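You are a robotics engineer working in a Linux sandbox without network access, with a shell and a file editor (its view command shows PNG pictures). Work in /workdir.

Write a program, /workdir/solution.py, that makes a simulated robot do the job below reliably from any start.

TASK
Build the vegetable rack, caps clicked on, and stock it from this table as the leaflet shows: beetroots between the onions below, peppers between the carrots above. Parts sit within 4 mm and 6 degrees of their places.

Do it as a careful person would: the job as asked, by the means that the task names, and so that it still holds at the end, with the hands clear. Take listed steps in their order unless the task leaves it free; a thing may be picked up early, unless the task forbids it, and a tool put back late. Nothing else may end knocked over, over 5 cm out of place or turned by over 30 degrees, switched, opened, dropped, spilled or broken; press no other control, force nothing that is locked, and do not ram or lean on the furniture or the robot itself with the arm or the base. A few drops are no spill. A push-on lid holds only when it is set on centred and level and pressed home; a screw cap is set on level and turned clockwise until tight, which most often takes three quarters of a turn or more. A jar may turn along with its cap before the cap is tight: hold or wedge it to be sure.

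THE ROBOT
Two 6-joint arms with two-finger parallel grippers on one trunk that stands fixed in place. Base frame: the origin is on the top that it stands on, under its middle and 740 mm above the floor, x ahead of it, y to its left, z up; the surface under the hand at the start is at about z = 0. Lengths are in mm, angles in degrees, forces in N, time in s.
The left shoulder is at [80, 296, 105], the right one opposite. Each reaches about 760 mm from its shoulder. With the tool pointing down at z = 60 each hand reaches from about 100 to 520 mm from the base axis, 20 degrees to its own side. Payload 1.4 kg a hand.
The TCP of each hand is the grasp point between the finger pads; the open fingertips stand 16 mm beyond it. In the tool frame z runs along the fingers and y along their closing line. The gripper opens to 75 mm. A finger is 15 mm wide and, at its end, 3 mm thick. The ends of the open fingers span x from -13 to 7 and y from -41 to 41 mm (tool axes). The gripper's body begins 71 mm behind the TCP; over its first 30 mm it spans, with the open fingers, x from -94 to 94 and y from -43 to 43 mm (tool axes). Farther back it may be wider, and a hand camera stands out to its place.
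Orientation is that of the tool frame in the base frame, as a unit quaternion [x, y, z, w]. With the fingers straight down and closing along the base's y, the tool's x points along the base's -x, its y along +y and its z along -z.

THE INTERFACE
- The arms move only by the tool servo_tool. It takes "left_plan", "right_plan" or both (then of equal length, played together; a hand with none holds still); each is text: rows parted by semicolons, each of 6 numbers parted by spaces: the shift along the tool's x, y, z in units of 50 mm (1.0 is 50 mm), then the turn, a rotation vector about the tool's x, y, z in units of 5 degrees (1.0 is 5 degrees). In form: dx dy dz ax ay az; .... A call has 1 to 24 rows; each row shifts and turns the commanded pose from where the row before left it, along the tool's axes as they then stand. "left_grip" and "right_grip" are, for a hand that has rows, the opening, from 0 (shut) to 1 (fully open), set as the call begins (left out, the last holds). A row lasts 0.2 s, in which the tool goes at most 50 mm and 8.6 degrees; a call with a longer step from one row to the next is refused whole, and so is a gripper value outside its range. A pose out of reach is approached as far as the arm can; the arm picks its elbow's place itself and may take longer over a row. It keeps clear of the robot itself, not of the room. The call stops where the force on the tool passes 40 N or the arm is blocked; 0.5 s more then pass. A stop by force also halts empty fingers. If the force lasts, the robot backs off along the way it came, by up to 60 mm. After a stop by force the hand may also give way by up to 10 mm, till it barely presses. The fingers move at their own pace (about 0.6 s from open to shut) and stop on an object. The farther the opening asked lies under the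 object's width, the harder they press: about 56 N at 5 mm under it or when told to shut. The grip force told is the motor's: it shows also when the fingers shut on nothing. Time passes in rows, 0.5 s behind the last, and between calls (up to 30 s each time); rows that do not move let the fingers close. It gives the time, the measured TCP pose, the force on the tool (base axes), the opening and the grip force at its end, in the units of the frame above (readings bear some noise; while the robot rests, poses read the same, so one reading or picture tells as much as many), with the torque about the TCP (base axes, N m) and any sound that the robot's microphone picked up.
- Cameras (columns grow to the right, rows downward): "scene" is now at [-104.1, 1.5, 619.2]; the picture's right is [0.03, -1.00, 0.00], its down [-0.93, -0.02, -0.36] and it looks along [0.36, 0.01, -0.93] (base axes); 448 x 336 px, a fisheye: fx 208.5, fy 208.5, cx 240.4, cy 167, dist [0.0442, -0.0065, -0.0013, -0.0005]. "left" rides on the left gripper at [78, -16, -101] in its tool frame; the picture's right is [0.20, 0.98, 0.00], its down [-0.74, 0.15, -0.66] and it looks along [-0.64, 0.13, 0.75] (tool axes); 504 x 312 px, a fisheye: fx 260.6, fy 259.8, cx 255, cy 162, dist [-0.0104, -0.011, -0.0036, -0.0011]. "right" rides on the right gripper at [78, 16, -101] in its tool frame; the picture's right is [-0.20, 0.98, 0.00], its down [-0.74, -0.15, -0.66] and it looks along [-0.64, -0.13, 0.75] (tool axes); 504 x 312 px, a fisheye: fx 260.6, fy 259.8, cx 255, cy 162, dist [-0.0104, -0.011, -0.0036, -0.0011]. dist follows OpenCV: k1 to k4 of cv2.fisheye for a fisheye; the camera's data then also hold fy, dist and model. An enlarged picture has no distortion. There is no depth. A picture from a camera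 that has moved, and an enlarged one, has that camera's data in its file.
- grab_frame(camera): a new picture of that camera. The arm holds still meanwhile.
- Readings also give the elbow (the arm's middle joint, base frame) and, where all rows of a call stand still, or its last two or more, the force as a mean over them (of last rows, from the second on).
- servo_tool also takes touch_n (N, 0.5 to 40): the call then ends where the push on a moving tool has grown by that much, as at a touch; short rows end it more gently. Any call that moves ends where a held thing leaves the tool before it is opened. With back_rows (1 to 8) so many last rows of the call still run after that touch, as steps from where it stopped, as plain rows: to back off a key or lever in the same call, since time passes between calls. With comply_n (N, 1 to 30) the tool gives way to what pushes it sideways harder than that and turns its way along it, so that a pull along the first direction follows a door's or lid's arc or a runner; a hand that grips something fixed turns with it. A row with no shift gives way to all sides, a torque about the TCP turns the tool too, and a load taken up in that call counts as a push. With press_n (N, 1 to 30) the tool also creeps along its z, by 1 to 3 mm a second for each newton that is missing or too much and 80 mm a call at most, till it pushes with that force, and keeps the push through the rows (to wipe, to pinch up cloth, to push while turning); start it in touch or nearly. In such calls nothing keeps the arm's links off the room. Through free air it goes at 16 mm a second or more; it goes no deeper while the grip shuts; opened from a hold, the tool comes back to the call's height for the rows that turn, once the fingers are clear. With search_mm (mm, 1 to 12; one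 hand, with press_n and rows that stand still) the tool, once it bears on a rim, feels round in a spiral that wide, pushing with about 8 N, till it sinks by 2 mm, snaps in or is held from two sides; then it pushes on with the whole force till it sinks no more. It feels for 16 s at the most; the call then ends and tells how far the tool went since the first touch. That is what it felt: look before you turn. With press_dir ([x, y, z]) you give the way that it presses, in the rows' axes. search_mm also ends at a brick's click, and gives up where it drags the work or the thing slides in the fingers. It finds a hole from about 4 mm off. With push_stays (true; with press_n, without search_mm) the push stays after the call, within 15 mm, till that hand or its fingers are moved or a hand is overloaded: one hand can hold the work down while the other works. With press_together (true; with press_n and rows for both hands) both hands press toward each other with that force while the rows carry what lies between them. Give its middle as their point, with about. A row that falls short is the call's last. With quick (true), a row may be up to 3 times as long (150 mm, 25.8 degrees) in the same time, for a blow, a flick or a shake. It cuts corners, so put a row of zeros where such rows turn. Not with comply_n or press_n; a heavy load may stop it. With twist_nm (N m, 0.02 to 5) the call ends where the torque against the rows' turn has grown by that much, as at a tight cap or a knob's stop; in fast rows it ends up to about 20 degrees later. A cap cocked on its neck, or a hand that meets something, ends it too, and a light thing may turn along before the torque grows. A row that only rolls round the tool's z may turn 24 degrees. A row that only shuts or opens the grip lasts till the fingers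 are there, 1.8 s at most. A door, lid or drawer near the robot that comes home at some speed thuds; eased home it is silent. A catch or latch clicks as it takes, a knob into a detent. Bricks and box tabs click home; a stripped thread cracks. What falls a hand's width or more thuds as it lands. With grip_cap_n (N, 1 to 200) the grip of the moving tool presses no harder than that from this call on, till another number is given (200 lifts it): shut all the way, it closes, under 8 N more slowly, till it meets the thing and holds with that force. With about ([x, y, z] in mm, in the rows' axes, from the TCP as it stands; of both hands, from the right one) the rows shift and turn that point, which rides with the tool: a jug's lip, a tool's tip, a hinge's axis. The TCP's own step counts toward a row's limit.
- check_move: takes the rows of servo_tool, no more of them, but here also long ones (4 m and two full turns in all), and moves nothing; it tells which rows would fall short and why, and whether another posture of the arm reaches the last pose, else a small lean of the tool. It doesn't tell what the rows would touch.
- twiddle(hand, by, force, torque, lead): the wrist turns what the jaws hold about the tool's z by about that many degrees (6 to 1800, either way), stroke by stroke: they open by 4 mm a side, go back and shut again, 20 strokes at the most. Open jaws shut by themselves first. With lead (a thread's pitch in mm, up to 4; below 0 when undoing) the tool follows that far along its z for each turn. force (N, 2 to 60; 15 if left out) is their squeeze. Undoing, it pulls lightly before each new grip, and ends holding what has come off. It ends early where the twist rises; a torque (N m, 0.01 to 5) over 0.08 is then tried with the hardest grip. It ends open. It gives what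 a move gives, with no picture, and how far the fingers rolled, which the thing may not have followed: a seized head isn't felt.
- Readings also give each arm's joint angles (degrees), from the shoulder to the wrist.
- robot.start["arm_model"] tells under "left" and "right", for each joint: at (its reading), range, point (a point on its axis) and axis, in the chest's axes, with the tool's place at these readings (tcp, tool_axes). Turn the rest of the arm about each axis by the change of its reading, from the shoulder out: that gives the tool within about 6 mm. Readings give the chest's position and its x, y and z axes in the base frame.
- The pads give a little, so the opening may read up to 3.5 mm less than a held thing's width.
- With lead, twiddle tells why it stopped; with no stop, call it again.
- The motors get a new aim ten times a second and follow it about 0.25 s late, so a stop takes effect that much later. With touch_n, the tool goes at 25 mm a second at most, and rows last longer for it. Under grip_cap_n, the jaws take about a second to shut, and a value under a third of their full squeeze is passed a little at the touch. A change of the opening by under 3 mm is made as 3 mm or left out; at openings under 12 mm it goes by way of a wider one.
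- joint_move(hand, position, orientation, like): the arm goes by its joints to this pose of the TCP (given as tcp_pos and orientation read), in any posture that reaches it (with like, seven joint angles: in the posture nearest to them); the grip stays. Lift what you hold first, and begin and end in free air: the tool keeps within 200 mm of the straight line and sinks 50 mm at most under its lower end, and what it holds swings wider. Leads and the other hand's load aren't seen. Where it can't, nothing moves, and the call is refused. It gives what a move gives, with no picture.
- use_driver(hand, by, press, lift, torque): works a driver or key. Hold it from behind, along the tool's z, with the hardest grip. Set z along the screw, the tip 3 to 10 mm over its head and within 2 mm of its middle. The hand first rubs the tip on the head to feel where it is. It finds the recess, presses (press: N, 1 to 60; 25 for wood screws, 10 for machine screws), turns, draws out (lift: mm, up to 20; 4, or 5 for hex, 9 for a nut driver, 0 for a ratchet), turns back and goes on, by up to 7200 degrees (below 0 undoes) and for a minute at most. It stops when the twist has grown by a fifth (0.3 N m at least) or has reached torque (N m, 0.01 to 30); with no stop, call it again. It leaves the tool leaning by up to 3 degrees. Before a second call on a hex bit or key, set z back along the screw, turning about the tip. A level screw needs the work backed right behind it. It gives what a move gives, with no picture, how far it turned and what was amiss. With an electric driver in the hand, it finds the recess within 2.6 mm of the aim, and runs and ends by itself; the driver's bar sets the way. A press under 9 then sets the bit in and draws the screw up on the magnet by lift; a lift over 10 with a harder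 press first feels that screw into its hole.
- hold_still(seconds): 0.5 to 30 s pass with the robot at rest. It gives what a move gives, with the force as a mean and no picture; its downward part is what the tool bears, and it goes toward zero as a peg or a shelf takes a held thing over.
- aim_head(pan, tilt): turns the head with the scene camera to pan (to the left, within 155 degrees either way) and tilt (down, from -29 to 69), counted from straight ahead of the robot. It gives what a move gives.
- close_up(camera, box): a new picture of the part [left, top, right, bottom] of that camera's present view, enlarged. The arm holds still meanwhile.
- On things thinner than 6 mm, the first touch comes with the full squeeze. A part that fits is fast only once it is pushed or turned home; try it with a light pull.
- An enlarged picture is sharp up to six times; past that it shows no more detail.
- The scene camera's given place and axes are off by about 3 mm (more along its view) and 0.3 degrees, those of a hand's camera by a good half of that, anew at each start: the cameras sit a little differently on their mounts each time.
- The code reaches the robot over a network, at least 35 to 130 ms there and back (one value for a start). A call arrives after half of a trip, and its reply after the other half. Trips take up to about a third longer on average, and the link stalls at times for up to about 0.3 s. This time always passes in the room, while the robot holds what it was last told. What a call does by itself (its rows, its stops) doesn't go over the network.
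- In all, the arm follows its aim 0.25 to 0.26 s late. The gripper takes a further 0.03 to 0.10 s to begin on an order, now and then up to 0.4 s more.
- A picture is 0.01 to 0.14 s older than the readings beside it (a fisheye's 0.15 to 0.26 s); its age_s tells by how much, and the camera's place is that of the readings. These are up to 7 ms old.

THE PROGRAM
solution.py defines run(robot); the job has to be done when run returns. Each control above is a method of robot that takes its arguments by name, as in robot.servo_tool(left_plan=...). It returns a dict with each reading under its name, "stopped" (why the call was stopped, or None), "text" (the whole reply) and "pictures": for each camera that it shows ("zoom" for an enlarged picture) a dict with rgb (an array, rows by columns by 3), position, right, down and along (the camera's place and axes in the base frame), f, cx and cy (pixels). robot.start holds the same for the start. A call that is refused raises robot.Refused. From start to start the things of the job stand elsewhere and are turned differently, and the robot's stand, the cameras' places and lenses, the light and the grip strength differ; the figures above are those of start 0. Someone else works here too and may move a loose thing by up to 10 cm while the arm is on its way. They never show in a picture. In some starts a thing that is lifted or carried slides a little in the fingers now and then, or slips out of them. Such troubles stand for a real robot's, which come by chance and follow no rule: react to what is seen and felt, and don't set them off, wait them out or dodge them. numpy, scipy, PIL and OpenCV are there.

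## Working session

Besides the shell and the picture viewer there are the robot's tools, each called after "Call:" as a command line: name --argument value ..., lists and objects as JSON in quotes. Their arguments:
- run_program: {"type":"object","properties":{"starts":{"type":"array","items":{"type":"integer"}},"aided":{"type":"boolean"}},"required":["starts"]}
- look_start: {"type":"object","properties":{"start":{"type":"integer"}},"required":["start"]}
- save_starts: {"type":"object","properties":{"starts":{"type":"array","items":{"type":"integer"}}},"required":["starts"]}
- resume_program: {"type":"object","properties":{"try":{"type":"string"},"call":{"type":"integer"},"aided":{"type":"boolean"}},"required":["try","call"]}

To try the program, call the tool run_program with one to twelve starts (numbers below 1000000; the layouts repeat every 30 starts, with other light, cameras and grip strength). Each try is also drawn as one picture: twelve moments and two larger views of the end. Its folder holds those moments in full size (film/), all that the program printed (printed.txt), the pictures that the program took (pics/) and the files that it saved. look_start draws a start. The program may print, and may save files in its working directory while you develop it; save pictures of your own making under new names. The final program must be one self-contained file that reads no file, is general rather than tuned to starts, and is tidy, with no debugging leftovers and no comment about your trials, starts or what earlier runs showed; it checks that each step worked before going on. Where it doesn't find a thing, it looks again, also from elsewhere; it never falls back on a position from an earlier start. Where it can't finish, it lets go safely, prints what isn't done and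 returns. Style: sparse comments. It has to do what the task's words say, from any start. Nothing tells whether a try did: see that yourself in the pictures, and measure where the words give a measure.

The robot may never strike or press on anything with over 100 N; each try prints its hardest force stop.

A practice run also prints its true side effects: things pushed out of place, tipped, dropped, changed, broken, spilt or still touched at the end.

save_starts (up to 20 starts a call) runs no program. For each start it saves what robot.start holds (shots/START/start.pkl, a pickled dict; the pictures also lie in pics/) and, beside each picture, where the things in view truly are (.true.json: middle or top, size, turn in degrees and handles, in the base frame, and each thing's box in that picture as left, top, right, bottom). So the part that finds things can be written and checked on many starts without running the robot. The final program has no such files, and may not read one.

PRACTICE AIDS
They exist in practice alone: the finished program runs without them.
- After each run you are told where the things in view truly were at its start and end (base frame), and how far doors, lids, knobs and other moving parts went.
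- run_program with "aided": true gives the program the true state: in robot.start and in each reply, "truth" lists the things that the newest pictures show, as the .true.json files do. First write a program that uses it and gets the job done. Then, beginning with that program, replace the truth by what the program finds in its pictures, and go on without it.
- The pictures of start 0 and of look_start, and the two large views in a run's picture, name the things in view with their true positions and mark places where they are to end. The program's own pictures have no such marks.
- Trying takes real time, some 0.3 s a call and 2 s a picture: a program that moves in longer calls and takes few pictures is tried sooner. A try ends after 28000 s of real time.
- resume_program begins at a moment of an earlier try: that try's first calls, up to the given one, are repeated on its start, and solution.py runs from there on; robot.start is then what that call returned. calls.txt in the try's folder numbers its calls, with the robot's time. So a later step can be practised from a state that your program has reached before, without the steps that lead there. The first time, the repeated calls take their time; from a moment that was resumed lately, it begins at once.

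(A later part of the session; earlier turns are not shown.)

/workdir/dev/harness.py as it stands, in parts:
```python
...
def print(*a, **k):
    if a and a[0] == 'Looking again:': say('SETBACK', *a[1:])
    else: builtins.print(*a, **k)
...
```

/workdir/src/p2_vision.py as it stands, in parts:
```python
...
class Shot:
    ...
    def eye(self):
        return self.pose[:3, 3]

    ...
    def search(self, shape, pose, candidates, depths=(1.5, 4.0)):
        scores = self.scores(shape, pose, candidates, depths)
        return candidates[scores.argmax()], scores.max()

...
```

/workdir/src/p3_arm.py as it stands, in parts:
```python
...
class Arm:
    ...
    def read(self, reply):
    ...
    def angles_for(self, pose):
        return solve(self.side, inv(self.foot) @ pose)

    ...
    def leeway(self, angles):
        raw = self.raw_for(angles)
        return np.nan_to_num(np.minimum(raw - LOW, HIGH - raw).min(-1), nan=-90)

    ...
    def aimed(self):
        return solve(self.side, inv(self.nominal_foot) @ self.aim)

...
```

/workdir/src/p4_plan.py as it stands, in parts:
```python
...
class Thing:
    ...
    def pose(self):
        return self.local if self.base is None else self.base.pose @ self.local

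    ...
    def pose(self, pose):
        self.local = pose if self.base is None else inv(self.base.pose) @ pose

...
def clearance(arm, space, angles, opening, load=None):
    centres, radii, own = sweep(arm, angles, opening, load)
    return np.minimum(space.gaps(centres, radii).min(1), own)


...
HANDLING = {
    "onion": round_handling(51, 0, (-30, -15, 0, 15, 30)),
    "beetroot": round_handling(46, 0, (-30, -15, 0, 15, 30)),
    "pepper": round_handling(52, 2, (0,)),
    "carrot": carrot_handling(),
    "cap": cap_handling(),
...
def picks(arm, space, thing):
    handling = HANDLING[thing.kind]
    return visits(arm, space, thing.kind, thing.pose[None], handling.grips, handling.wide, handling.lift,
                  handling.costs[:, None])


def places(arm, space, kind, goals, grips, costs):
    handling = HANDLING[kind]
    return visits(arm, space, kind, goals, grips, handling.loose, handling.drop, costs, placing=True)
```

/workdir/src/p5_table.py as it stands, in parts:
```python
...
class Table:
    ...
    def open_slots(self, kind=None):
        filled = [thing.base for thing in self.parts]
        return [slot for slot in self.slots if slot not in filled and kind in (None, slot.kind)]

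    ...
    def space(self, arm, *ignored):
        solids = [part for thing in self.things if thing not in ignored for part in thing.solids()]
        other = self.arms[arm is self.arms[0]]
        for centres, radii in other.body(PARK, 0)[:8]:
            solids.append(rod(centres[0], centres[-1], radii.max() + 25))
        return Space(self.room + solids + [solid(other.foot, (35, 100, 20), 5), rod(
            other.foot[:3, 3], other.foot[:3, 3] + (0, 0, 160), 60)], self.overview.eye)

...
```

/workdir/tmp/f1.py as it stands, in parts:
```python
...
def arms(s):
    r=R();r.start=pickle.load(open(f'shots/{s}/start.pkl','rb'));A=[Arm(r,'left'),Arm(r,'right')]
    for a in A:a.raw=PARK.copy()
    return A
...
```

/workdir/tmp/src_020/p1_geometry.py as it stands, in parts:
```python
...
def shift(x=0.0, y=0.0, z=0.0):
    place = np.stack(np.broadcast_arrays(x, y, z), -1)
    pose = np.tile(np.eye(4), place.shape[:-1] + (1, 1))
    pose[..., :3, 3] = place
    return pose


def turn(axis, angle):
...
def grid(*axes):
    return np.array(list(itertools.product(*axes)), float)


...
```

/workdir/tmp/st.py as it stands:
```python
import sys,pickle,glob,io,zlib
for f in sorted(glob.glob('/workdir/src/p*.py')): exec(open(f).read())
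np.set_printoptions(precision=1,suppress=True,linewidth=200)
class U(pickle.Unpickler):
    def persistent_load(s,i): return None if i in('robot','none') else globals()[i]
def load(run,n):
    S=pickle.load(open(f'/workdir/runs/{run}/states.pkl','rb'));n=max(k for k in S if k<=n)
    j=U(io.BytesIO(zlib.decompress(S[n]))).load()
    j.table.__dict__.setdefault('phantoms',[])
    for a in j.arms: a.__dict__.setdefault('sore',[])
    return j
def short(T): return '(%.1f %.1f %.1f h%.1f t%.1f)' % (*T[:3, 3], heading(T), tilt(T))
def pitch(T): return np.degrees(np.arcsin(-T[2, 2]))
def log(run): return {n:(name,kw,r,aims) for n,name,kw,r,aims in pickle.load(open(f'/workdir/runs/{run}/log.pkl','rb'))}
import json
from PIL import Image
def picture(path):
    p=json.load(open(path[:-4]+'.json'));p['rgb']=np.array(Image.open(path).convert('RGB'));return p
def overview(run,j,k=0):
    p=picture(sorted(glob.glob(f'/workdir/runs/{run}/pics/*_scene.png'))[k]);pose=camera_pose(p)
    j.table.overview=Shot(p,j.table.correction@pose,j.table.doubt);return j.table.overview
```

```bash
cd /workdir; cat dev/harness.py; grep "TAKE\|SETB" runs/025_start91/log.txt | cut -c1-200 | tail -9; ls shots | tr '\n' ' '; ls runs | tail -50 | tr '\n' ' '
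```

```text
# ---- development harness
import pickle, time, traceback, os
np.set_printoptions(precision=1, suppress=True, linewidth=170)
LOG = []
NAMES = {'green': 'green basket', 'yellow': 'yellow basket', 'post': 'rack post', 'onion': 'red onion', 'beetroot': 'beetroot',
         'pepper': 'green pepper', 'carrot': 'carrot', 'cap': 'post cap'}
class Spy:
    def __init__(s, r):
        s._r = r; s.Refused = r.Refused; s.start = dict(r.start); s.n = s.calls = 0; s.truth = {}; s.clock = 0
    def __getattr__(s, name):
        f = getattr(s._r, name)
        def g(**kw):
            r = f(**kw); s.n += 1; s.calls += 1; s.clock = r.get('clock', s.clock)
            LOG.append((s.n, name, kw, {k: v for k, v in r.items() if k not in ('pictures', 'truth')}, [a.aim for a in JOB[0].arms] if JOB else None))
            if r.get('truth'):
                s.truth = r['truth']
                for t in (s.truth['things'] if isinstance(s.truth, dict) else s.truth):
                    if 'basket' in t['name']: BASKETS[t['name'].split()[0]] = t
            t = r.get('text', '')
            for line in t.split('\n'):
                if any(w in line.lower() for w in ('sound', 'click', 'thud', 'heard')): say('TEXT', line[:200])
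            if r.get('stopped'): say('STOPPED', r['stopped'])
            return r
        return g
JOB = []; SPY = []; BASKETS = {}
OUT = open('log.txt', 'w')
def say(*a):
    builtins.print('[%d %.0fs]' % (SPY[0].n, SPY[0].clock), *a, flush=True, file=OUT)
    if a[0].startswith(('SETBACK', 'END', 'STOPPED')): builtins.print('[%d %.0fs]' % (SPY[0].n, SPY[0].clock), *[str(x)[:90] for x in a], flush=True)
def short(T): return '(%.1f %.1f %.1f h%.1f t%.1f)' % (*T[:3, 3], heading(T), tilt(T))
_fit = Shot.fit
KIND = {id(v): k for k, v in SHAPES.items()}
def fit(self, shape, pose, cover, start=None, reaches=(6, 4, 3, 2, 2)):
    r = _fit(self, shape, pose, cover, start, reaches); k = KIND[id(shape)]
    say('   fit', k, 'cam%d' % self.size[0], 'm%.2f' % r[2], short(r[0]), 'moved', step_between(pose, r[0]), 'sd', np.sqrt(np.diag(r[1])))
    im = cv2.resize(self.rgb[:, :, ::-1].astype(np.uint8), None, fx=1.5, fy=1.5, interpolation=cv2.INTER_CUBIC)
    hid = cv2.resize(self.hidden, im.shape[1::-1], interpolation=cv2.INTER_NEAREST)
    cv2.drawContours(im, cv2.findContours(hid, cv2.RETR_LIST, cv2.CHAIN_APPROX_SIMPLE)[0], -1, (255, 0, 255), 1)
    for u in self.outline(shape, r[0])[1]: cv2.circle(im, tuple(np.round(((u + .5) * 1.5 - .5) * 16).astype(int)), 14, (255, 255, 0), -1, cv2.LINE_AA, 4)
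    cv2.imwrite('f%03d_%s.jpg' % (SPY[0].n, k), im)
    return r
Shot.fit = fit
_learn = Arm.learn
def learn(self, raw, camera, cover):
    b = step_between(self.camera_at(raw, self.errors), camera); t0 = self.pose; _learn(self, raw, camera, cover)
    say('   learn', self.name, len(self.views), 'miss', b, 'tcp moved', step_between(t0, self.pose)[:3], 'left', step_between(self.camera_at(raw, self.errors), camera))
Arm.learn = learn
def harness(main):
    def run(robot):
        spy = Spy(robot); SPY.append(spy); t0 = time.time()
        try: main(spy)
        except Exception: say(traceback.format_exc()); print(traceback.format_exc()[-300:])
        say('END real %.0fs' % (time.time() - t0))
        pickle.dump(LOG, open('log.pkl', 'wb'))
        if JOB: pickle.dump([(a.errors, a.error_cover, a.views) for a in JOB[0].arms], open('cal.pkl', 'wb'))
    return run
_init = Job.__init__
def init(self, robot): _init(self, robot); JOB.append(self)
Job.__init__ = init
def show_table(t):
    for x in t.things + ([t.tray] if t.tray else []): say('  ', x.kind, short(x.pose), '%.2f' % x.score, *(['placed', x.local[:3, 3], 'misfit %.2f' % misfit(x, x.base), 'TRUE', truelocal(x)] if x.base else []))
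    say('   room', [s[0][:3, 3] for s in t.room[2:5]], 'missing', {k: t.missing(k) for k in COUNTS if t.missing(k)})
def wrap(cls, name, after=None, before=None):
    f = getattr(cls, name)
    def g(self, *a, **k):
        if before: before(self, *a, **k)
        r = f(self, *a, **k)
        if after: after(self, r, *a, **k)
        return r
    setattr(cls, name, g)
def pitch(T): return np.degrees(np.arcsin(-T[2, 2]))
def joints(a): return np.round(np.nan_to_num(a)).astype(int)
wrap(Arm, 'slide', lambda s, r, pose, *a, **k: say('   slide z%.0f err' % pose[2, 3], step_between(pose, s.pose), 'F', s.force, 'open', s.opening, *(['part', step_between(pose @ s.grip, s.pose @ s.grip)[:3]] if s.held else [])))
wrap(Arm, 'settle', lambda s, r, pose, *a, **k: say('   settle err', step_between(pose, s.pose), 'F', s.force, *(['part', step_between(pose @ s.grip, s.pose @ s.grip)[:3]] if s.held else [])))
wrap(Arm, 'lean', lambda s, r, pose, f, *a: say('   lean', f, 'err', step_between(pose, s.pose), 'F', s.force, 'clicks', s.clicks))
wrap(Arm, 'fingers', lambda s, r, o, **k: say('   fingers', round(o, 1), '->', s.opening, s.reply[s.name + '_grasp_force']))
wrap(Job, 'take', None, lambda s, p: say('TAKE', p.arm.name, p.thing.kind, short(p.thing.pose), '->', short(p.place.pose), 'slot' if p.slot.base else 'SPOT', 'cost %.1f %.1f pitch %.0f %.0f' % (p.pick.cost, p.cost, pitch(p.pick.tool), pitch(p.place.tool)), joints(p.arm.angles_for(p.pick.tool)), joints(p.arm.angles_for(p.place.tool))))
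wrap(Job, 'advance', None, lambda s: snapshot(s))
wrap(Job, 'hunt', lambda s, r: show_table(s.table), lambda s: say('HUNT'))
wrap(Job, 'recover', lambda s, r: show_table(s.table), lambda s: (snapshot(s), say('RECOVER')))
def placed(t): say('PLACED', t.kind, short(t.pose), 'local', t.local[:3, 3] if t.base else 'LOOSE', 'misfit %.2f' % (misfit(t, t.base) if t.base else -1), 'TRUE', truelocal(t))
wrap(Job, 'deliver', lambda s, r, *a: placed(s.plan.thing))
wrap(Job, 'mend', None, lambda s, t: say('MEND', t.kind, t.local[:3, 3], 'misfit %.2f' % misfit(t, t.base), t.base.mends, 'TRUE', truelocal(t)))
wrap(Job, 'gauge', lambda s, r, a, b: say('   gauge', short(a.pose @ a.grip), 'grip moved', step_between(a.pose @ s.plan.grip, a.pose @ a.grip), 'TRUE', true(Thing(a.held.kind, a.pose @ a.grip)), true(b)[1:2] if true(b) else None))
wrap(Job, 'lower', lambda s, r, a, b, g: say('LOWERED', r, step_between(g, a.pose @ a.grip)), lambda s, a, b, g: say('   from', step_between(g, a.pose @ a.grip)))
wrap(Job, 'nudge', None, lambda s, p: say('NUDGE', p.thing.local[:3, 3], p.arm.name, 'cost %.1f pitch %.0f' % (p.cost, pitch(p.place.tool))))
wrap(Arm, 'insist', lambda s, r, pose: say('   insist err', step_between(pose, s.pose), 'F', s.force))
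wrap(Job, 'recheck', lambda s, r, a, t: say('   recheck', t.kind, short(t.pose), true(t)))
_route = Router.route
def route(s, goal):
    t = time.time(); r = _route(s, goal); say('   route', s.arm.name, len(r), '%.1fs' % (time.time() - t), 'gaps', s.gaps(np.array([s.arm.angles] + r))); return r
Router.route = route
import builtins, io, zlib, base64
def print(*a, **k):
    if a and a[0] == 'Looking again:': say('SETBACK', *a[1:])
    else: builtins.print(*a, **k)
STATES = {}
class Packer(pickle.Pickler):
    def persistent_id(s, o):
        if o is SPY[0]: return 'robot'
        if isinstance(o, type) and globals().get(o.__name__) is o and o.__module__ == Job.__module__: return o.__name__
        if isinstance(o, np.ndarray) and o.dtype == np.float32 and o.size > 50000: return 'none'
        if isinstance(o, dict) and 'rgb' in o: return 'none'
class Unpacker(pickle.Unpickler):
    def persistent_load(s, i): return SPY[0] if i == 'robot' else None if i == 'none' else globals()[i]
def snapshot(j):
    b = io.BytesIO(); Packer(b).dump(j); STATES[SPY[0].calls] = zlib.compress(b.getvalue())
    pickle.dump(STATES, open('states.pkl', 'wb')); say('SNAP', SPY[0].calls)
def restore(robot):
    n, S = pickle.loads(base64.b85decode(STATE)); robot.n = robot.calls = n
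    j = Unpacker(io.BytesIO(zlib.decompress(S))).load(); JOB.append(j)
    j.table.look()
    return j
CENTRE = {'post': 95, 'cap': 9, 'green': 31, 'yellow': 31}
def true(thing):
    """true minus believed centre, true yaw and tilt"""
    T = SPY[0].truth; T = T['things'] if isinstance(T, dict) and T else T
    c = [t for t in T if t['name'] == NAMES[thing.kind]]
    if c:
        near = apply(thing.pose, [[0, 0, CENTRE.get(thing.kind, 0)]])[0]
        t = min(c, key=lambda t: norm(np.array(t['centre']) - near)); return t['centre'], np.array(t['centre']) - near, t['yaw'], t['tilt']
def truelocal(thing):
    """true offset from the true slot, tilt"""
    r = true(thing)
    if not r or not thing.base or thing.base.base.kind not in BASKETS: return r
    basket = thing.base.base; b = BASKETS[basket.kind]; yaw = heading(basket.pose) + (b['yaw'] - heading(basket.pose) + 90) % 180 - 90
    slot = shift(*b['centre'][:2], b['centre'][2] - 31) @ turn('z', yaw) @ thing.base.local
    return apply(inv(slot), [r[0]])[0] - (0, 0, CENTRE.get(thing.kind, 0)), r[2], r[3]
[392 646s] TAKE left post (231.5 441.5 6.0 h-0.4 t0.0) -> (267.0 -78.0 12.4 h-58.1 t0.0) slot cost 0.1 0.1 pitch 60 60 [-37 -28 124  54  92   2] [60 18 82 51 90  2]
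[425 699s] TAKE left post (291.5 441.2 5.9 h-0.4 t0.0) -> (168.1 -63.9 12.4 h-58.1 t0.0) slot cost 0.0 0.0 pitch 65 65 [-30 -12 112  55  90  -1] [73 11 88 57 96 14]
[462 757s] TAKE left post (351.5 440.8 5.9 h-0.4 t0.0) -> (302.7 172.5 12.5 h-28.1 t0.0) slot cost 0.0 0.0 pitch 65 65 [-25   0 102  54  88  -5] [ 26 -11 110  57  89  -1]
[514 814s] SETBACK no way to move a yellow
[532 814s] SETBACK no way to move a yellow
[550 814s] SETBACK no way to move a yellow
[568 814s] SETBACK no way to move a yellow
[586 814s] SETBACK no way to move a yellow
[604 814s] SETBACK no way to move a yellow
0 1 10 11 12 13 14 15 16 17 18 19 2 20 21 22 23 24 25 26 27 28 29 3 4 5 6 7 8 9 017_start2 018_start0 018_start2 019_start0 020_start0 020_start18 020_start2 020_start23 021_start0 021_start18 021_start2 021_start23 021_start25 021_start4 021_start5 021_start9 022_start0 022_start2 022_start4 022_start5 023_start30 023_start32 023_start34 023_start39 023_start45 023_start48 023_start51 023_start55 024_start63 024_start64 024_start67 024_start68 024_start70 024_start71 024_start72 024_start75 024_start81 024_start86 025_start103 025_start104 025_start106 025_start107 025_start109 025_start110 025_start112 025_start113 025_start114 025_start91 025_start95 025_start96 
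```

```bash
cd /workdir; cat > tmp/y91.py <<'EOF'
exec(open('/workdir/tmp/st.py').read())
run='025_start91';j=load(run,532);overview(run,j,1);T=j.table
for t in T.things: print(t.kind,short(t.pose),t.base is not None)
slot=T.open_slots('yellow')[0];H=HANDLING['yellow']
pit, flip, along, side = grid(np.arange(40, 141, 5), (0, 180), (-25, -12, 0, 12, 25), (0, 90, 180, 270)).T
for arm in j.arms:
    sp=T.space(arm,T.yellow)
    st=picks(arm,sp,T.yellow);c=np.array([p.cost for p in st])
    en=places(arm,sp,'yellow',slot.pose@turn('z',np.array([0,180])),H.grips,0);e=np.array([p.cost for p in en])
    print(arm.name)
    for s in (0,90,180,270):
        m=side==s
        print(s,'pick',np.isfinite(c[m]).sum(),sorted(set(pit[m][np.isfinite(c[m])].astype(int).tolist())),'place',np.isfinite(e[m]).sum(),sorted(set(pit[m][np.isfinite(e[m])].astype(int).tolist())))
EOF
python3 tmp/y91.py; ls runs/025_start91/pics/*_scene.png | tail -1
```

```text
green (235.4 54.3 0.5 h81.9 t0.0) False
holder (261.5 441.4 -0.1 h-0.4 t0.0) False
yellow (309.2 307.2 0.0 h-179.2 t0.0) False
onion (212.3 132.5 29.5 h0.0 t0.3) True
onion (280.1 123.1 29.5 h0.0 t0.3) True
onion (259.5 -22.6 29.5 h0.0 t0.3) True
onion (190.0 -14.3 29.4 h0.0 t0.1) True
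beetroot (269.0 50.3 27.5 h0.0 t0.0) True
beetroot (201.3 57.4 27.5 h0.0 t0.1) True
post (203.7 186.5 12.5 h81.9 t0.0) True
post (267.0 -78.0 12.4 h81.9 t0.0) True
post (168.0 -63.9 12.4 h81.9 t0.0) True
post (302.7 172.4 12.6 h81.9 t0.0) True
carrot (481.6 57.6 14.0 h-83.2 t90.0) False
cap (411.6 -42.1 0.0 h0.0 t0.0) False
pepper (294.7 -195.4 42.0 h0.0 t0.0) False
carrot (519.0 329.8 14.0 h-90.3 t90.0) False
cap (455.7 -56.2 0.0 h0.0 t0.0) False
pepper (338.6 -328.9 42.0 h0.0 t0.0) False
cap (399.5 174.6 0.0 h0.0 t0.0) False
cap (483.8 214.7 0.0 h0.0 t0.0) False
left
0 pick 7 [80, 85, 90, 95] place 38 [40, 45, 50, 55, 60, 65, 70, 125, 130, 135, 140]
90 pick 0 [] place 23 [40, 45, 50, 55, 60, 65]
180 pick 60 [40, 45, 50, 55, 60, 65, 70, 75, 80, 85, 90, 95] place 38 [40, 45, 50, 55, 60, 65, 70, 125, 130, 135, 140]
270 pick 66 [60, 65, 70, 75, 80, 85, 90, 95, 100, 105, 110, 115, 120, 125, 130] place 23 [40, 45, 50, 55, 60, 65]
right
0 pick 0 [] place 43 [40, 45, 50, 55, 60, 65, 70]
90 pick 0 [] place 11 [40, 45, 50, 55]
180 pick 0 [] place 43 [40, 45, 50, 55, 60, 65, 70]
270 pick 1 [55] place 11 [40, 45, 50, 55]
runs/025_start91/pics/656_scene.png
```

```bash
cd /workdir; cat >> tmp/y91.py <<'EOF'
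arm=j.arms[0];sp=T.space(arm,T.yellow)
for s,f in ((180,0),(180,180),(270,0),(270,180)):
  print('side',s,'flip',f)
  for p in (45,55,65,75,85):
    row=[]
    for a in (-25,0,25):
        k=np.flatnonzero((side==s)&(flip==f)&(pit==p)&(along==a))[0]
        o=[]
        for pose,op in ((T.yellow.pose,H.wide),(slot.pose,H.loose),(slot.pose@turn('z',180),H.loose)):
            tool=pose@H.grips[k];an=arm.angles_for(tool[None]);an2=arm.angles_for((shift(z=42)@tool)[None])
            lw=min(arm.leeway(an)[0],arm.leeway(an2)[0])
            o.append('%3.0f/%3.0f'%(lw,clearance(arm,sp,np.nan_to_num(an),op)[0]) if lw>-30 else '   -   ')
        row.append(' '.join(o))
    print(p,' | '.join(row))
EOF
python3 tmp/y91.py | tail -24
```

```text
side 180 flip 0
45  24/ 13   4/ 10    -    |  27/ 12   8/-11    -    |  30/ 12  11/ -9    -   
55  33/ 13  -3/ 13    -    |  36/ 12  -1/ -1    -    |  40/ 12   1/  5    -   
65  36/ 13 -10/ 24    -    |  38/ 12 -10/ 20    -    |  39/ 12 -10/ 27    -   
75  28/ 13 -18/ 40    -    |  28/ 12 -20/ 41    -    |  29/ 12 -26/ 44    -   
85  19/ 13 -29/ 53    -    |  19/ 12    -    -28/ 43 |  18/ 12    -    -24/ 28
side 180 flip 180
45    -       -     31/ 19 |    -       -     27/ 19 |    -       -     23/ 30
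55    -       -     22/ 27 |    -       -     19/ 24 |    -       -     16/ 32
65    -       -     12/ 42 |    -       -     11/ 37 |    -       -      9/ 40
75    -       -      3/ 44 |    -       -      3/ 54 |    -       -      2/ 53
85    -    -27/ 28  -7/ 28 |    -       -     -6/ 43 |    -       -     -6/ 64
side 270 flip 0
45 -23/-21  24/ -3    -    | -15/-23  28/ 11    -    |  -4/-21  32/  3    -   
55 -10/-22  16/  0    -    |   0/-18  20/ 19    -    |   6/-18  22/  2    -   
65   4/-13   9/  5    -    |   7/-26  11/ 20    -    |  11/-10  13/ -1    -   
75   9/-17   1/  8    -    |  11/-22   2/ 14    -    |  14/  3   3/ -4    -   
85  12/-31  -6/ 12    -    |  13/ -6  -6/  7    -    |  14/ 19  -7/ -6    -   
side 270 flip 180
45  -8/  7    -      6/  3 | -18/  7    -      4/ 11 | -26/ -6    -      0/ -3
55   5/ 27    -     -5/  2 |  -4/ 26    -     -6/ 19 | -13/  2    -     -7/  0
65  10/ 21    -       -    |   6/ 31    -    -18/ 20 |   1/ 22    -    -17/  5
75  13/ 10    -       -    |  10/ 31    -       -    |   8/ 31    -       -   
85  14/ -1    -       -    |  12/ 22    -       -    |  11/ 31    -       -   
```

```bash
cd /workdir; for r in runs/025*; do echo $r; grep -A45 "NUDGE" $r/log.txt | grep "NUDGE\|insist\|carrot.*placed" | cut -c1-150 | sed -e 's/carrot (.*) [01]\.[0-9]* //' -e 's/\[[0-9]* [0-9]*s\] *//' | awk '/NUDGE/{printf "\n %s", $0} /insist/{printf " | %s", $0}' ; echo; grep "carrot.*placed" $r/log.txt | sed -e 's/carrot (.*) [01]\.[0-9]* //' -e 's/misfit.*TRUE (array(/T/' -e 's/),.*//' -e 's/ [0-9]*s\] *placed//' | tr -s ' ' | tr '\n' ';'; echo; done | cut -c1-700
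```

```text
runs/025_start103

 NUDGE [  0.1 -29.1  -3.1] right cost 1.3 pitch 72 | insist err [-1.3 -0.3 -0.1 -0.2  0.2 -0. ] F [-0.9  1.4  1.1]
[721 [ 0.1 -29.1 -3.1] T[ 0. , -29.9, -3.7];[774 [ 0.2 0.8 -2. ] T[ 0. , 1. , -2.1];[774 [ 0.3 -2. 2.6] T[ 0. , -3. , 1.1];[842 [ 0.2 0.7 -2. ] T[ 0. , 1. , -1.1];[842 [ 0.3 -3.1 1. ] T[ 0. , -3. , 1.1];
runs/025_start104

 NUDGE [  0.2 -37.2   1.4] right cost 1.9 pitch 70 | insist err [-0.9 -0.2 -0.5 -0.1  0.3 -0.1] F [0.6 1.  3.6]
[755 [ 0.4 -0.3 1.4] T[ 0. , -1.1, -0.6];[755 [ 0.2 -37.2 1.4] T[ 0. , -38. , 0.8];[785 [ 0.3 -1.5 0.2] T[ 0. , -0.1, -0.5];[785 [ 0.4 -0.3 -0.4] T[ 0. , 1.2, -0.4];[857 [ 0.4 -1.2 -0.2] T[-1. , -1.2, 0.4];[857 [ 0.4 -0.1 -0.2] T[-1. , 0.1, 0.5];[892 [ 0.4 -1.3 -0.4] T[-1. , -0.1, -0.5];[892 [ 0.4 -0.2 -0.2] T[-1. , 1.2, -0.4];
runs/025_start106

 NUDGE [  0.  -19.2   1.6] right cost 1.3 pitch 73 | insist err [-0.5 -1.6 -0.  -0.1  0.1 -0.2] F [-4.  -5.5 -3.8]
[821 [ 0. -19.2 1.6] T[ -1. , -19.1, 2.2];[876 [ 0.4 1.6 -0.6] T[-1. , 2.3, -0.5];[876 [-0.4 -1.5 0.8] T[ 0. , -1.3, 0.6];[939 [ 0.4 1.8 -0.7] T[-1. , 2.2, 0.5];[939 [-0.4 -1.2 0.9] T[ 0. , -1.3, 0.6];[978 [ 0.4 1.8 -0.6] T[-1. , 2.2, 0.5];[978 [-0.4 -0.8 1. ] T[ 0. , -1.3, 0.6];[1015 [ 0.4 1.6 -0.7] T[-1. , 2.2, 0.5];[1015 [-0.4 -1. 1.1] T[ 0. , -1.3, 0.6];
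runs/025_start107

[826 [ 0.2 1.6 -1.4] T[ 0. , 1.3, -1.2];[826 [-0. 2.2 -1.6] T[ 0. , 2.1, -1.7];[900 [ 0.2 0.6 -1.2] T[ 0. , 1.3, -1.2];[900 [-0. 2.2 -1.4] T[ 0. , 2.4, -0.7];
runs/025_start109

 NUDGE [ -0.1 -17.2   0.6] left cost 1.8 pitch 70 | insist err [-0.2  0.6  1.   0.1 -0.3  0. ] F [-0.2  2.2 -0.7]
[839 [ -0.1 -17.2 0.6] T[ 0. , -17. , 1.4];[894 [ 0.8 -1. 1.7] T[0. , 0. , 1.1];[894 [ 0.1 -1.1 -0.6] T[ 0. , -0. , -1.1];[964 [ 0.8 -0.7 1.7] T[0. , 0. , 2.1];[964 [ 0.1 -1.1 -2.4] T[ 0. , -0. , -0.1];[998 [ 0.8 -0.8 1.4] T[0. , 0. , 1.1];[998 [ 0.1 -1.1 -0.8] T[ 0. , -0. , -1.1];
runs/025_start110

 NUDGE [  0.1 -19.3   0.2] left cost 1.5 pitch 72 | insist err [-1.4  2.1  0.5  0.3 -0.   0.2] F [-0.5  2.4 -1.9]
[730 [ 0.1 -19.3 0.2] T[ 0. , -19.4, 0.7];[789 [ 0.4 1.2 -1. ] T[0., 2., 1.];[789 [-0.1 0.2 0.4] T[0. , 1.3, 0.5];[852 [0.4 1. 2.4] T[0., 2., 1.];[852 [-0.1 0.2 0. ] T[0. , 0.4, 0.6];[892 [ 0.4 0.8 -2.3] T[0. , 1.2, 2.2];[892 [-0.2 0.2 -1.9] T[0. , 0.4, 0.6];
runs/025_start112

 NUDGE [  0.1 -19.5   0.3] right cost 2.4 pitch 67 | insist err [ 0.2 -0.   0.1 -0.1 -0.4 -0. ] F [2.  3.2 2.5]
[677 [ 0.1 -19.5 0.3] T[ 0. , -18.4, -0. ];[728 [ 0.3 -1. -1.7] T[ 0. , 0.6, -1.7];[728 [ 0. -0.4 -0.8] T[ 0. , 1. , -0.7];[798 [ 0.3 -1.1 -1.6] T[ 0. , 0.6, -1.7];[798 [-0. 0.2 -1.4] T[ 0. , 1. , -0.7];[838 [ 0.3 -1.1 -1.7] T[ 0. , 0.4, -2.7];[838 [-0. -0.1 -1. ] T[ 0. , 0.8, -1.6];[874 [ 0.3 -1. -1.7] T[ 0. , -0.6, -2.5];[874 [-0.1 0.3 -1.5] T[ 0. , 0.8, -1.6];
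runs/025_start113

 NUDGE [-0.1 20.9  2. ] right cost 1.2 pitch 75 | insist err [-0.6  0.6  0.5  0.5 -0.1  0.3] F [1.6 3.2 1.7]
[774 [-0.1 20.9 2. ] T[ 0. , 20.6, 1.4];[833 [0.7 2.2 3.2] T[0. , 2.3, 3.2];[833 [ 0.5 3.4 -0.7] T[-1. , 3.3, 0.5];[903 [0.8 2.1 3.7] T[0. , 2.3, 3.2];[903 [ 0.6 3.6 -0.2] T[-1. , 3.3, 0.5];
runs/025_start114


runs/025_start91


runs/025_start95

[875 [-0.2 -1. -0.7] T[ 0. , 0.8, -1. ];[875 [-0.1 -0.4 -0.2] T[0. , 0.4, 0.1];[941 [-0.3 -0.7 -0.5] T[ 0. , 0.9, -2. ];[941 [-0.1 0.1 2.9] T[ 0. , 0.5, -0.9];
runs/025_start96

 NUDGE [  0.2 -20.6   1.9] left cost 1.9 pitch 70 | insist err [-1.4  2.3 -0.9  0.5 -0.1  0.2] F [0.7 0.2 0.2]
[711 [ 0.2 -20.6 1.9] T[ 0. , -19.7, 2.9];[774 [0.5 3.2 3.7] T[0. , 3.4, 3.3];[774 [-0.4 -0.2 0.5] T[ 0. , -0. , 1.5];[847 [0.5 2.9 4. ] T[0. , 3.4, 3.3];[847 [-0.4 -0.8 -2.5] T[ 0. , -0. , 1.5];
```

```bash
cd /workdir; grep "onion.*placed\|PLACED onion\|MEND\|PLACED beet" runs/025_start106/log.txt | sed -e 's/ h[-0-9.]* t[0-9.]*)/)/' -e 's/array//' | cut -c1-140 | head -40; grep "fit green cam448" runs/025_start106/log.txt | head -4| cut -c1-100
```

```text
[93 147s] PLACED onion (282.9 14.4 29.2) local [ 1.6 -1.8  0. ] misfit 0.61 TRUE (([ 0.8, -0.9,  0. ]), -91.0, 16)
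[118 193s] PLACED onion (214.8 6.2 29.2) local [ 0.1 -1.4 -0. ] misfit 0.35 TRUE (([0. , 0.6, 0. ]), 170.0, 16)
[141 230s] PLACED onion (294.0 -133.0 29.2) local [-0.3  1.4  0. ] misfit 0.37 TRUE (([-0.6,  3.5,  0. ]), -151.0, 16)
[170 280s] PLACED onion (226.2 -139.8 29.2) local [-0.4  1.7  0. ] misfit 0.43 TRUE (([ 0.1, -0.2,  0. ]), 28.0, 16)
[188 288s]    onion (213.8 6.1 29.3) 0.95 placed [ 0.  -0.4 -0. ] misfit 0.11 TRUE (([0. , 0.6, 0. ]), 170.0, 16)
[188 288s]    onion (226.9 -139.1 29.2) 0.95 placed [0.3 0.8 0. ] misfit 0.20 TRUE (([ 0.1, -0.2,  0. ]), 28.0, 16)
[188 288s]    onion (281.5 15.4 29.3) 0.93 placed [ 2.6 -0.7 -0. ] misfit 0.68 TRUE (([ 0.8, -0.9,  0. ]), -91.0, 16)
[188 288s]    onion (292.9 -132.5 29.2) 0.92 placed [0.3 2.5 0. ] misfit 0.62 TRUE (([-0.6,  3.5,  0. ]), -151.0, 16)
[188 288s] MEND onion [ 2.6 -0.7 -0. ] misfit 0.68 0 TRUE (([ 0.8, -0.9,  0. ]), -91.0, 16)
[211 327s] PLACED onion (281.1 11.0 29.3) local [-1.5  0.1 -0. ] misfit 0.38 TRUE (([-4.1,  0.6,  0. ]), -89.0, 16)
[229 336s]    onion (213.9 6.3 29.3) 0.95 placed [ 0.2 -0.6 -0. ] misfit 0.17 TRUE (([0. , 0.6, 0. ]), 170.0, 16)
[229 336s]    onion (226.9 -139.1 29.3) 0.95 placed [0.2 0.7 0. ] misfit 0.19 TRUE (([ 0.1, -0.2,  0. ]), 28.0, 16)
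[229 336s]    onion (281.4 10.7 29.3) 0.93 placed [-2.  -0.2 -0. ] misfit 0.50 TRUE (([-4.1,  0.6,  0. ]), -89.0, 16)
[229 336s]    onion (292.8 -132.4 29.3) 0.92 placed [0.4 2.4 0. ] misfit 0.62 TRUE (([-0.6,  3.5,  0. ]), -151.0, 16)
[255 383s] PLACED beetroot (289.0 -58.5 27.3) local [ 1.4 -1.1  0. ] misfit 0.44 TRUE (([ 0.4, -0.2,  0. ]), 19.0, 0)
[281 420s] PLACED beetroot (222.0 -64.2 27.4) local [ 2.3 -1.7 -0. ] misfit 0.71 TRUE (([ 1.5, -1. ,  0. ]), -143.0, 0)
[300 429s]    onion (213.9 6.3 29.4) 0.95 placed [ 0.2 -0.6 -0. ] misfit 0.16 TRUE (([0. , 0.6, 0. ]), 170.0, 16)
[300 429s]    onion (226.9 -139.1 29.4) 0.95 placed [0.3 0.7 0. ] misfit 0.19 TRUE (([ 0.1, -0.2,  0. ]), 28.0, 16)
[300 429s]    onion (281.3 10.7 29.4) 0.93 placed [-2.1 -0.2 -0. ] misfit 0.52 TRUE (([-4.1,  0.6,  0. ]), -89.0, 16)
[300 429s]    onion (292.8 -132.4 29.4) 0.92 placed [0.4 2.4 0. ] misfit 0.62 TRUE (([-0.6,  3.5,  0. ]), -151.0, 16)
[342 485s]    onion (213.9 6.2 29.4) 0.95 placed [ 0.1 -0.7 -0. ] misfit 0.17 TRUE (([0. , 0.6, 0. ]), 170.0, 16)
[342 485s]    onion (226.9 -139.0 29.4) 0.95 placed [0.3 0.6 0. ] misfit 0.18 TRUE (([ 0.1, -0.2,  0. ]), 28.0, 16)
[342 485s]    onion (281.3 10.7 29.4) 0.93 placed [-2.1 -0.2 -0. ] misfit 0.52 TRUE (([-4.1,  0.6,  0. ]), -89.0, 16)
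[342 485s]    onion (292.9 -132.4 29.4) 0.92 placed [0.4 2.3 0. ] misfit 0.59 TRUE (([-0.6,  3.5,  0. ]), -151.0, 16)
[385 551s]    onion (214.0 6.2 29.4) 0.95 placed [ 0.1 -0.8 -0. ] misfit 0.20 TRUE (([0. , 0.6, 0. ]), 170.0, 16)
[385 551s]    onion (226.8 -139.0 29.4) 0.95 placed [0.3 0.7 0. ] misfit 0.19 TRUE (([ 0.1, -0.2,  0. ]), 28.0, 16)
[385 551s]    onion (281.4 10.7 29.4) 0.93 placed [-2.1 -0.3 -0. ] misfit 0.52 TRUE (([-4.1,  0.6,  0. ]), -89.0, 16)
[385 551s]    onion (292.8 -132.4 29.4) 0.92 placed [0.4 2.4 0. ] misfit 0.61 TRUE (([-0.6,  3.5,  0. ]), -151.0, 16)
[571 804s]    onion (213.8 6.2 29.5) 0.95 placed [ 0.1 -0.6 -0. ] misfit 0.16 TRUE (([0. , 0.6, 0. ]), 170.0, 16)
[571 804s]    onion (226.9 -138.9 29.5) 0.95 placed [0.4 0.5 0. ] misfit 0.16 TRUE (([ 0.1, -0.2,  0. ]), 28.0, 16)
[571 804s]    onion (281.3 10.6 29.5) 0.93 placed [-2.1 -0.3 -0. ] misfit 0.53 TRUE (([-4.1,  0.6,  0. ]), -89.0, 16)
[571 804s]    onion (292.7 -132.5 29.5) 0.92 placed [0.4 2.3 0. ] misfit 0.59 TRUE (([-0.6,  3.5,  0. ]), -151.0, 16)
[628 879s]    onion (213.7 6.3 29.5) 0.95 placed [ 0.1 -0.6 -0. ] misfit 0.16 TRUE (([0. , 0.6, 0. ]), 170.0, 16)
[628 879s]    onion (226.9 -138.8 29.5) 0.95 placed [0.4 0.5 0. ] misfit 0.16 TRUE (([ 0.1, -0.2,  0. ]), 28.0, 16)
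[628 879s]    onion (281.2 10.7 29.5) 0.93 placed [-2.1 -0.3 -0. ] misfit 0.53 TRUE (([-4.1,  0.6,  0. ]), -89.0, 16)
[628 879s]    onion (292.7 -132.3 29.5) 0.92 placed [0.4 2.3 0. ] misfit 0.59 TRUE (([-0.6,  3.5,  0. ]), -151.0, 16)
[785 1105s]    onion (213.7 6.2 29.5) 0.95 placed [ 0.1 -0.6 -0. ] misfit 0.16 TRUE (([0. , 0.6, 0. ]), 170.0, 16)
[785 1105s]    onion (226.6 -138.9 29.5) 0.95 placed [0.4 0.5 0. ] misfit 0.16 TRUE (([ 0.1, -0.2,  0. ]), 28.0, 16)
[785 1105s]    onion (281.2 10.5 29.5) 0.93 placed [-2.1 -0.3 -0. ] misfit 0.53 TRUE (([-4.1,  0.6,  0. ]), -89.0, 16)
[785 1105s]    onion (292.5 -132.5 29.5) 0.92 placed [0.4 2.3 0. ] misfit 0.59 TRUE (([-0.6,  3.5,  0. ]), -151.0, 16)
[9 19s]    fit green cam448 m0.81 (252.3 -66.3 -3.7 h95.7 t0.3) moved [ 2.2  0.5 -3.7 -0.2  0.2  0.1
[12 19s]    fit green cam448 m0.79 (254.7 -63.1 0.0 h95.6 t0.0) moved [ 0.2 -0.   0.   0.   0.  -0.1
[23 32s]    fit green cam448 m0.64 (254.7 -63.3 0.0 h95.6 t0.0) moved [ 0.  -0.1  0.   0.   0.   0. 
[30 47s]    fit green cam448 m0.80 (254.4 -63.3 0.0 h95.6 t0.0) moved [-0.3 -0.   0.  -0.   0.  -0. 
```

```bash
cd /workdir; cat > tmp/on.py <<'EOF'
import re,glob,sys,numpy as np,collections
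np.set_printoptions(precision=2,suppress=True)
num=lambda s:np.array([float(x) for x in re.findall(r'-?\d+\.?\d*',s)])
R=lambda a:np.array([[np.cos(np.radians(a)),-np.sin(np.radians(a))],[np.sin(np.radians(a)),np.cos(np.radians(a))]])
D=collections.defaultdict(list)
for f in sorted(glob.glob('runs/02[345]*/log.txt')):
    seen=set();h={}
    for l in open(f):
        m=re.search(r'\]    (green|yellow) \((.*?)\)',l)
        if m: h[m[1]]=num(m[2])[3]
        m=re.search(r'PLACED yellow \((.*?)\)',l)
        if m: h['yellow']=num(m[1])[3]
        for tag,pat in (('head',r'\]    (onion|beetroot|pepper) \((.*?)\) [\d.]+ placed'),('hand',r'PLACED (onion|beetroot|pepper) \((.*?)\) local')):
            m=re.search(pat+r' (\[.*?\]) misfit [\d.]+ TRUE \(array\((\[.*?\])\), (.*?),',l)
            if m:
                k=(tag,m[1],m[5],tuple(np.round(num(m[2])[:2]/30)))
                if k in seen: continue
                seen.add(k);e=(num(m[3])-num(m[4]))[:2]
                if abs(e).max()>6: continue
                w=R(h['yellow' if m[1]=='pepper' else 'green'])@e
                D[tag,m[1]].append(np.r_[w,float(m[5])])
for k,v in sorted(D.items()):
    v=np.array(v);A=np.vstack([np.c_[np.eye(2),R(a)] for a in v[:,2]]);b=v[:,:2].ravel()
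    x=np.linalg.lstsq(A,b,rcond=None)[0];r=(b-A@x).reshape(-1,2)
    print(k,len(v),'world bias',x[:2],'body',x[2:],'rms before',np.sqrt((v[:,:2]**2).mean(0)),'after',r.std(0))
EOF
python3 tmp/on.py
```

```text
('hand', 'beetroot') 62 world bias [0.52 0.06] body [ 0.29 -0.23] rms before [0.98 0.63] after [0.78 0.6 ]
('hand', 'onion') 121 world bias [0.18 0.31] body [-1.23  0.37] rms before [1.23 1.22] after [0.8  0.77]
('hand', 'pepper') 91 world bias [0.26 0.98] body [-0.52  0.83] rms before [1.64 1.23] after [1.55 1.02]
('head', 'beetroot') 63 world bias [0.12 0.21] body [ 0.38 -0.3 ] rms before [0.57 0.57] after [0.4  0.46]
('head', 'onion') 125 world bias [-0.02  0.33] body [-0.99  0.28] rms before [0.95 0.92] after [0.62 0.56]
('head', 'pepper') 92 world bias [0.28 0.58] body [-0.04  0.21] rms before [1.03 0.81] after [1.02 0.58]
```

```bash
cd /workdir; for s in 96 110 113 106; do echo $s; grep -A14 "NUDGE" runs/025_start$s/log.txt | grep "slide\|settle\|insist\|learn" | cut -c1-125; done; cat > tmp/nz.py <<'EOF'
exec(open('/workdir/tmp/st.py').read())
import re
for s in sys.argv[1:]:
    run='025_start'+s;L=open(f'/workdir/runs/{run}/log.txt').read()
    n=int(re.search(r'\[(\d+) \d+s\]    insist',L)[1]);side=re.search(r'NUDGE \[.*?\] (\w+)',L)[1]
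    LG=log(run);j=load(run,n);arm=j.arms[side=='right']
    for k in range(n-7,n+1):
        if LG[k][1-1]=='servo_tool':
            arm.read(LG[k][2]);arm.aim=LG[k+1][3][side=='right']
            print(k,len(LG[k][1][side+'_plan'].split(';')),short(arm.pose),np.round(arm.raw,2).tolist(),np.round(arm.aimed()-arm.raw,2).tolist())
EOF
python3 tmp/nz.py 96 110
```

```text
96
[715 1116s]    learn left 13 miss [ 1.4 -0.6  2.1  0.4  0.7  0.2] tcp moved [ 0.3  0.  -0. ] left [ 1.  -0.5  1.5  0.3  0.5  
[716 1120s]    slide z154 err [-1.   1.7 -2.5  0.3  0.1  0. ] F [ 2.2 -3.3  3.2] open 68.4
[720 1125s]    settle err [-0.1  0.3 -0.5  0.1 -0.1 -0. ] F [-1.4  3.  -2.3]
[722 1132s]    slide z154 err [ 3.1  1.4 -0.3 -0.2 -0.4  0.4] F [ 3.  -3.1  1.5] open 68.4
[726 1137s]    insist err [-1.4  2.3 -0.9  0.5 -0.1  0.2] F [0.7 0.2 0.2]
[727 1139s]    slide z158 err [ 0.7  1.5 -0.5  0.1 -0.1 -0.1] F [-2.9  2.7 -2.1] open 68.4
110
[734 1108s]    learn left 14 miss [ 0.   0.4  1.4 -0.   0.3 -0.1] tcp moved [0.  0.  0.1] left [-0.1  0.4  1.2 -0.   0.2 -0.1
[735 1112s]    slide z153 err [ 0.9 -1.7 -4.3  0.3  0.2  0. ] F [ 3.1 -3.1  2.8] open 67.6
[737 1114s]    settle err [ 0.3 -0.5 -0.9  0.1  0.   0.1] F [ 0.5 -1.2 -1. ]
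[739 1121s]    slide z153 err [ 2.2  0.5 -1.6 -0.2 -0.6 -0.1] F [ 2.6 -1.8  1.4] open 67.6
[743 1126s]    insist err [-1.4  2.1  0.5  0.3 -0.   0.2] F [-0.5  2.4 -1.9]
[744 1128s]    slide z157 err [ 0.8 -0.3 -2.3  0.4  0.2  0. ] F [-1.3  2.6 -1.7] open 67.6
113
[778 1169s]    learn right 16 miss [-1.1 -0.6  1.6  0.  -0.7 -0.3] tcp moved [0.1 0.  0. ] left [-1.1 -0.6  1.5  0.1 -0.7 -0.
[779 1173s]    slide z153 err [-1.2 -0.2  0.5 -0.4  0.6 -0.4] F [3.4 2.5 1.8] open 67.7
[780 1174s]    settle err [-0.9 -0.3  0.  -0.1  0.1 -0.3] F [2.2 2.5 1.3]
[782 1181s]    slide z153 err [-0.8  4.5  1.1  0.3  0.   0.2] F [0.9 4.4 2.4] open 67.7
[785 1184s]    insist err [-0.6  0.6  0.5  0.5 -0.1  0.3] F [1.6 3.2 1.7]
[786 1186s]    slide z157 err [-1.2  1.8  0.4  0.3  0.3  0. ] F [-1.7 -3.3 -2.2] open 67.7
106
[825 1165s]    learn right 17 miss [ 0.   0.8  0.9 -0.3  0.2 -0.2] tcp moved [-0. -0.  0.] left [-0.   0.8  0.8 -0.3  0.2 -0.
[826 1168s]    slide z153 err [-1.4 -0.1  0.3 -0.1  0.  -0.1] F [2.6 1.6 2.3] open 67.5
[827 1169s]    settle err [ 0.1  0.6  0.4  0.2 -0.1  0. ] F [-0.2  1.7  0.4]
[829 1176s]    slide z153 err [ 1.8  0.1  0.   0.3 -0.8 -0.3] F [3.  2.  1.4] open 67.5
[833 1181s]    insist err [-0.5 -1.6 -0.  -0.1  0.1 -0.2] F [-4.  -5.5 -3.8]
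[834 1183s]    slide z157 err [-1.  -0.1 -1.4 -0.1  0.2 -0.1] F [-2.9 -2.1 -3. ] open 67.5
719 3 (252.6 48.7 153.2 h-178.2 t159.7) [54.71, 5.79, 90.98, 72.2, 108.11, 55.29] [0.12, 0.88, -1.67, 0.32, 0.15, 0.43]
720 3 (251.5 48.0 153.1 h-178.4 t159.7) [54.95, 5.8, 90.98, 72.23, 108.13, 55.37] [0.43, 0.95, -1.81, 0.68, 0.13, 0.71]
721 16 (240.4 45.3 152.9 h-179.0 t159.8) [56.81, 4.87, 92.01, 72.37, 108.23, 56.6] [0.75, -0.19, -0.54, 1.14, 0.42, 1.01]
722 16 (225.8 47.8 153.5 h-179.4 t159.8) [58.89, 2.81, 94.03, 72.92, 108.6, 58.34] [0.96, -0.08, -0.4, 1.25, 0.42, 0.91]
723 3 (224.3 47.3 153.1 h-179.6 t159.8) [59.2, 2.82, 94.08, 72.98, 108.66, 58.43] [0.97, 0.08, -0.71, 1.55, 0.26, 0.95]
724 3 (220.2 48.5 153.2 h180.0 t160.1) [59.78, 2.86, 93.96, 73.94, 108.78, 58.86] [0.51, 0.2, -0.88, 0.91, -0.0, 0.58]
725 3 (220.3 48.5 153.2 h180.0 t160.1) [59.78, 2.87, 93.95, 73.94, 108.78, 58.86] [0.29, 0.33, -1.08, 0.66, -0.21, 0.39]
726 3 (221.3 48.7 152.9 h-179.8 t160.0) [59.62, 2.89, 93.99, 73.84, 108.83, 58.91] [0.24, 0.44, -1.33, 0.51, -0.47, 0.16]
736 3 (249.7 29.2 150.6 h173.8 t162.4) [56.32, 7.73, 88.63, 70.15, 102.12, 50.33] [0.03, -0.98, -0.89, 1.0, -0.05, -0.11]
737 3 (248.8 29.6 152.2 h174.2 t162.4) [56.38, 7.59, 88.4, 70.59, 102.15, 50.72] [-0.04, -1.12, -0.81, 0.94, -0.08, 0.37]
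738 15 (237.3 31.0 154.6 h174.6 t161.6) [58.22, 5.5, 90.22, 70.61, 102.97, 52.82] [0.15, -0.79, -0.18, 1.44, -0.19, 0.29]
739 15 (223.9 34.8 151.5 h174.3 t161.8) [60.08, 3.79, 92.7, 70.79, 103.45, 54.55] [0.42, -0.75, -0.38, 1.9, 0.05, 0.7]
740 3 (221.0 35.7 151.5 h174.7 t162.2) [60.38, 3.72, 92.72, 71.41, 103.4, 55.31] [0.22, -0.48, -0.86, 1.87, -0.12, 0.12]
741 3 (220.2 37.0 152.7 h174.5 t162.4) [60.38, 3.81, 92.31, 72.13, 103.39, 55.24] [0.14, -0.34, -0.92, 1.36, -0.3, -0.07]
742 3 (220.1 37.2 153.4 h174.5 t162.4) [60.38, 3.83, 92.15, 72.32, 103.38, 55.23] [0.07, -0.18, -0.99, 0.95, -0.48, -0.29]
743 3 (220.2 36.5 153.6 h174.4 t162.4) [60.38, 3.84, 92.08, 72.22, 103.3, 55.17] [-0.01, -0.01, -1.06, 0.72, -0.57, -0.46]
```

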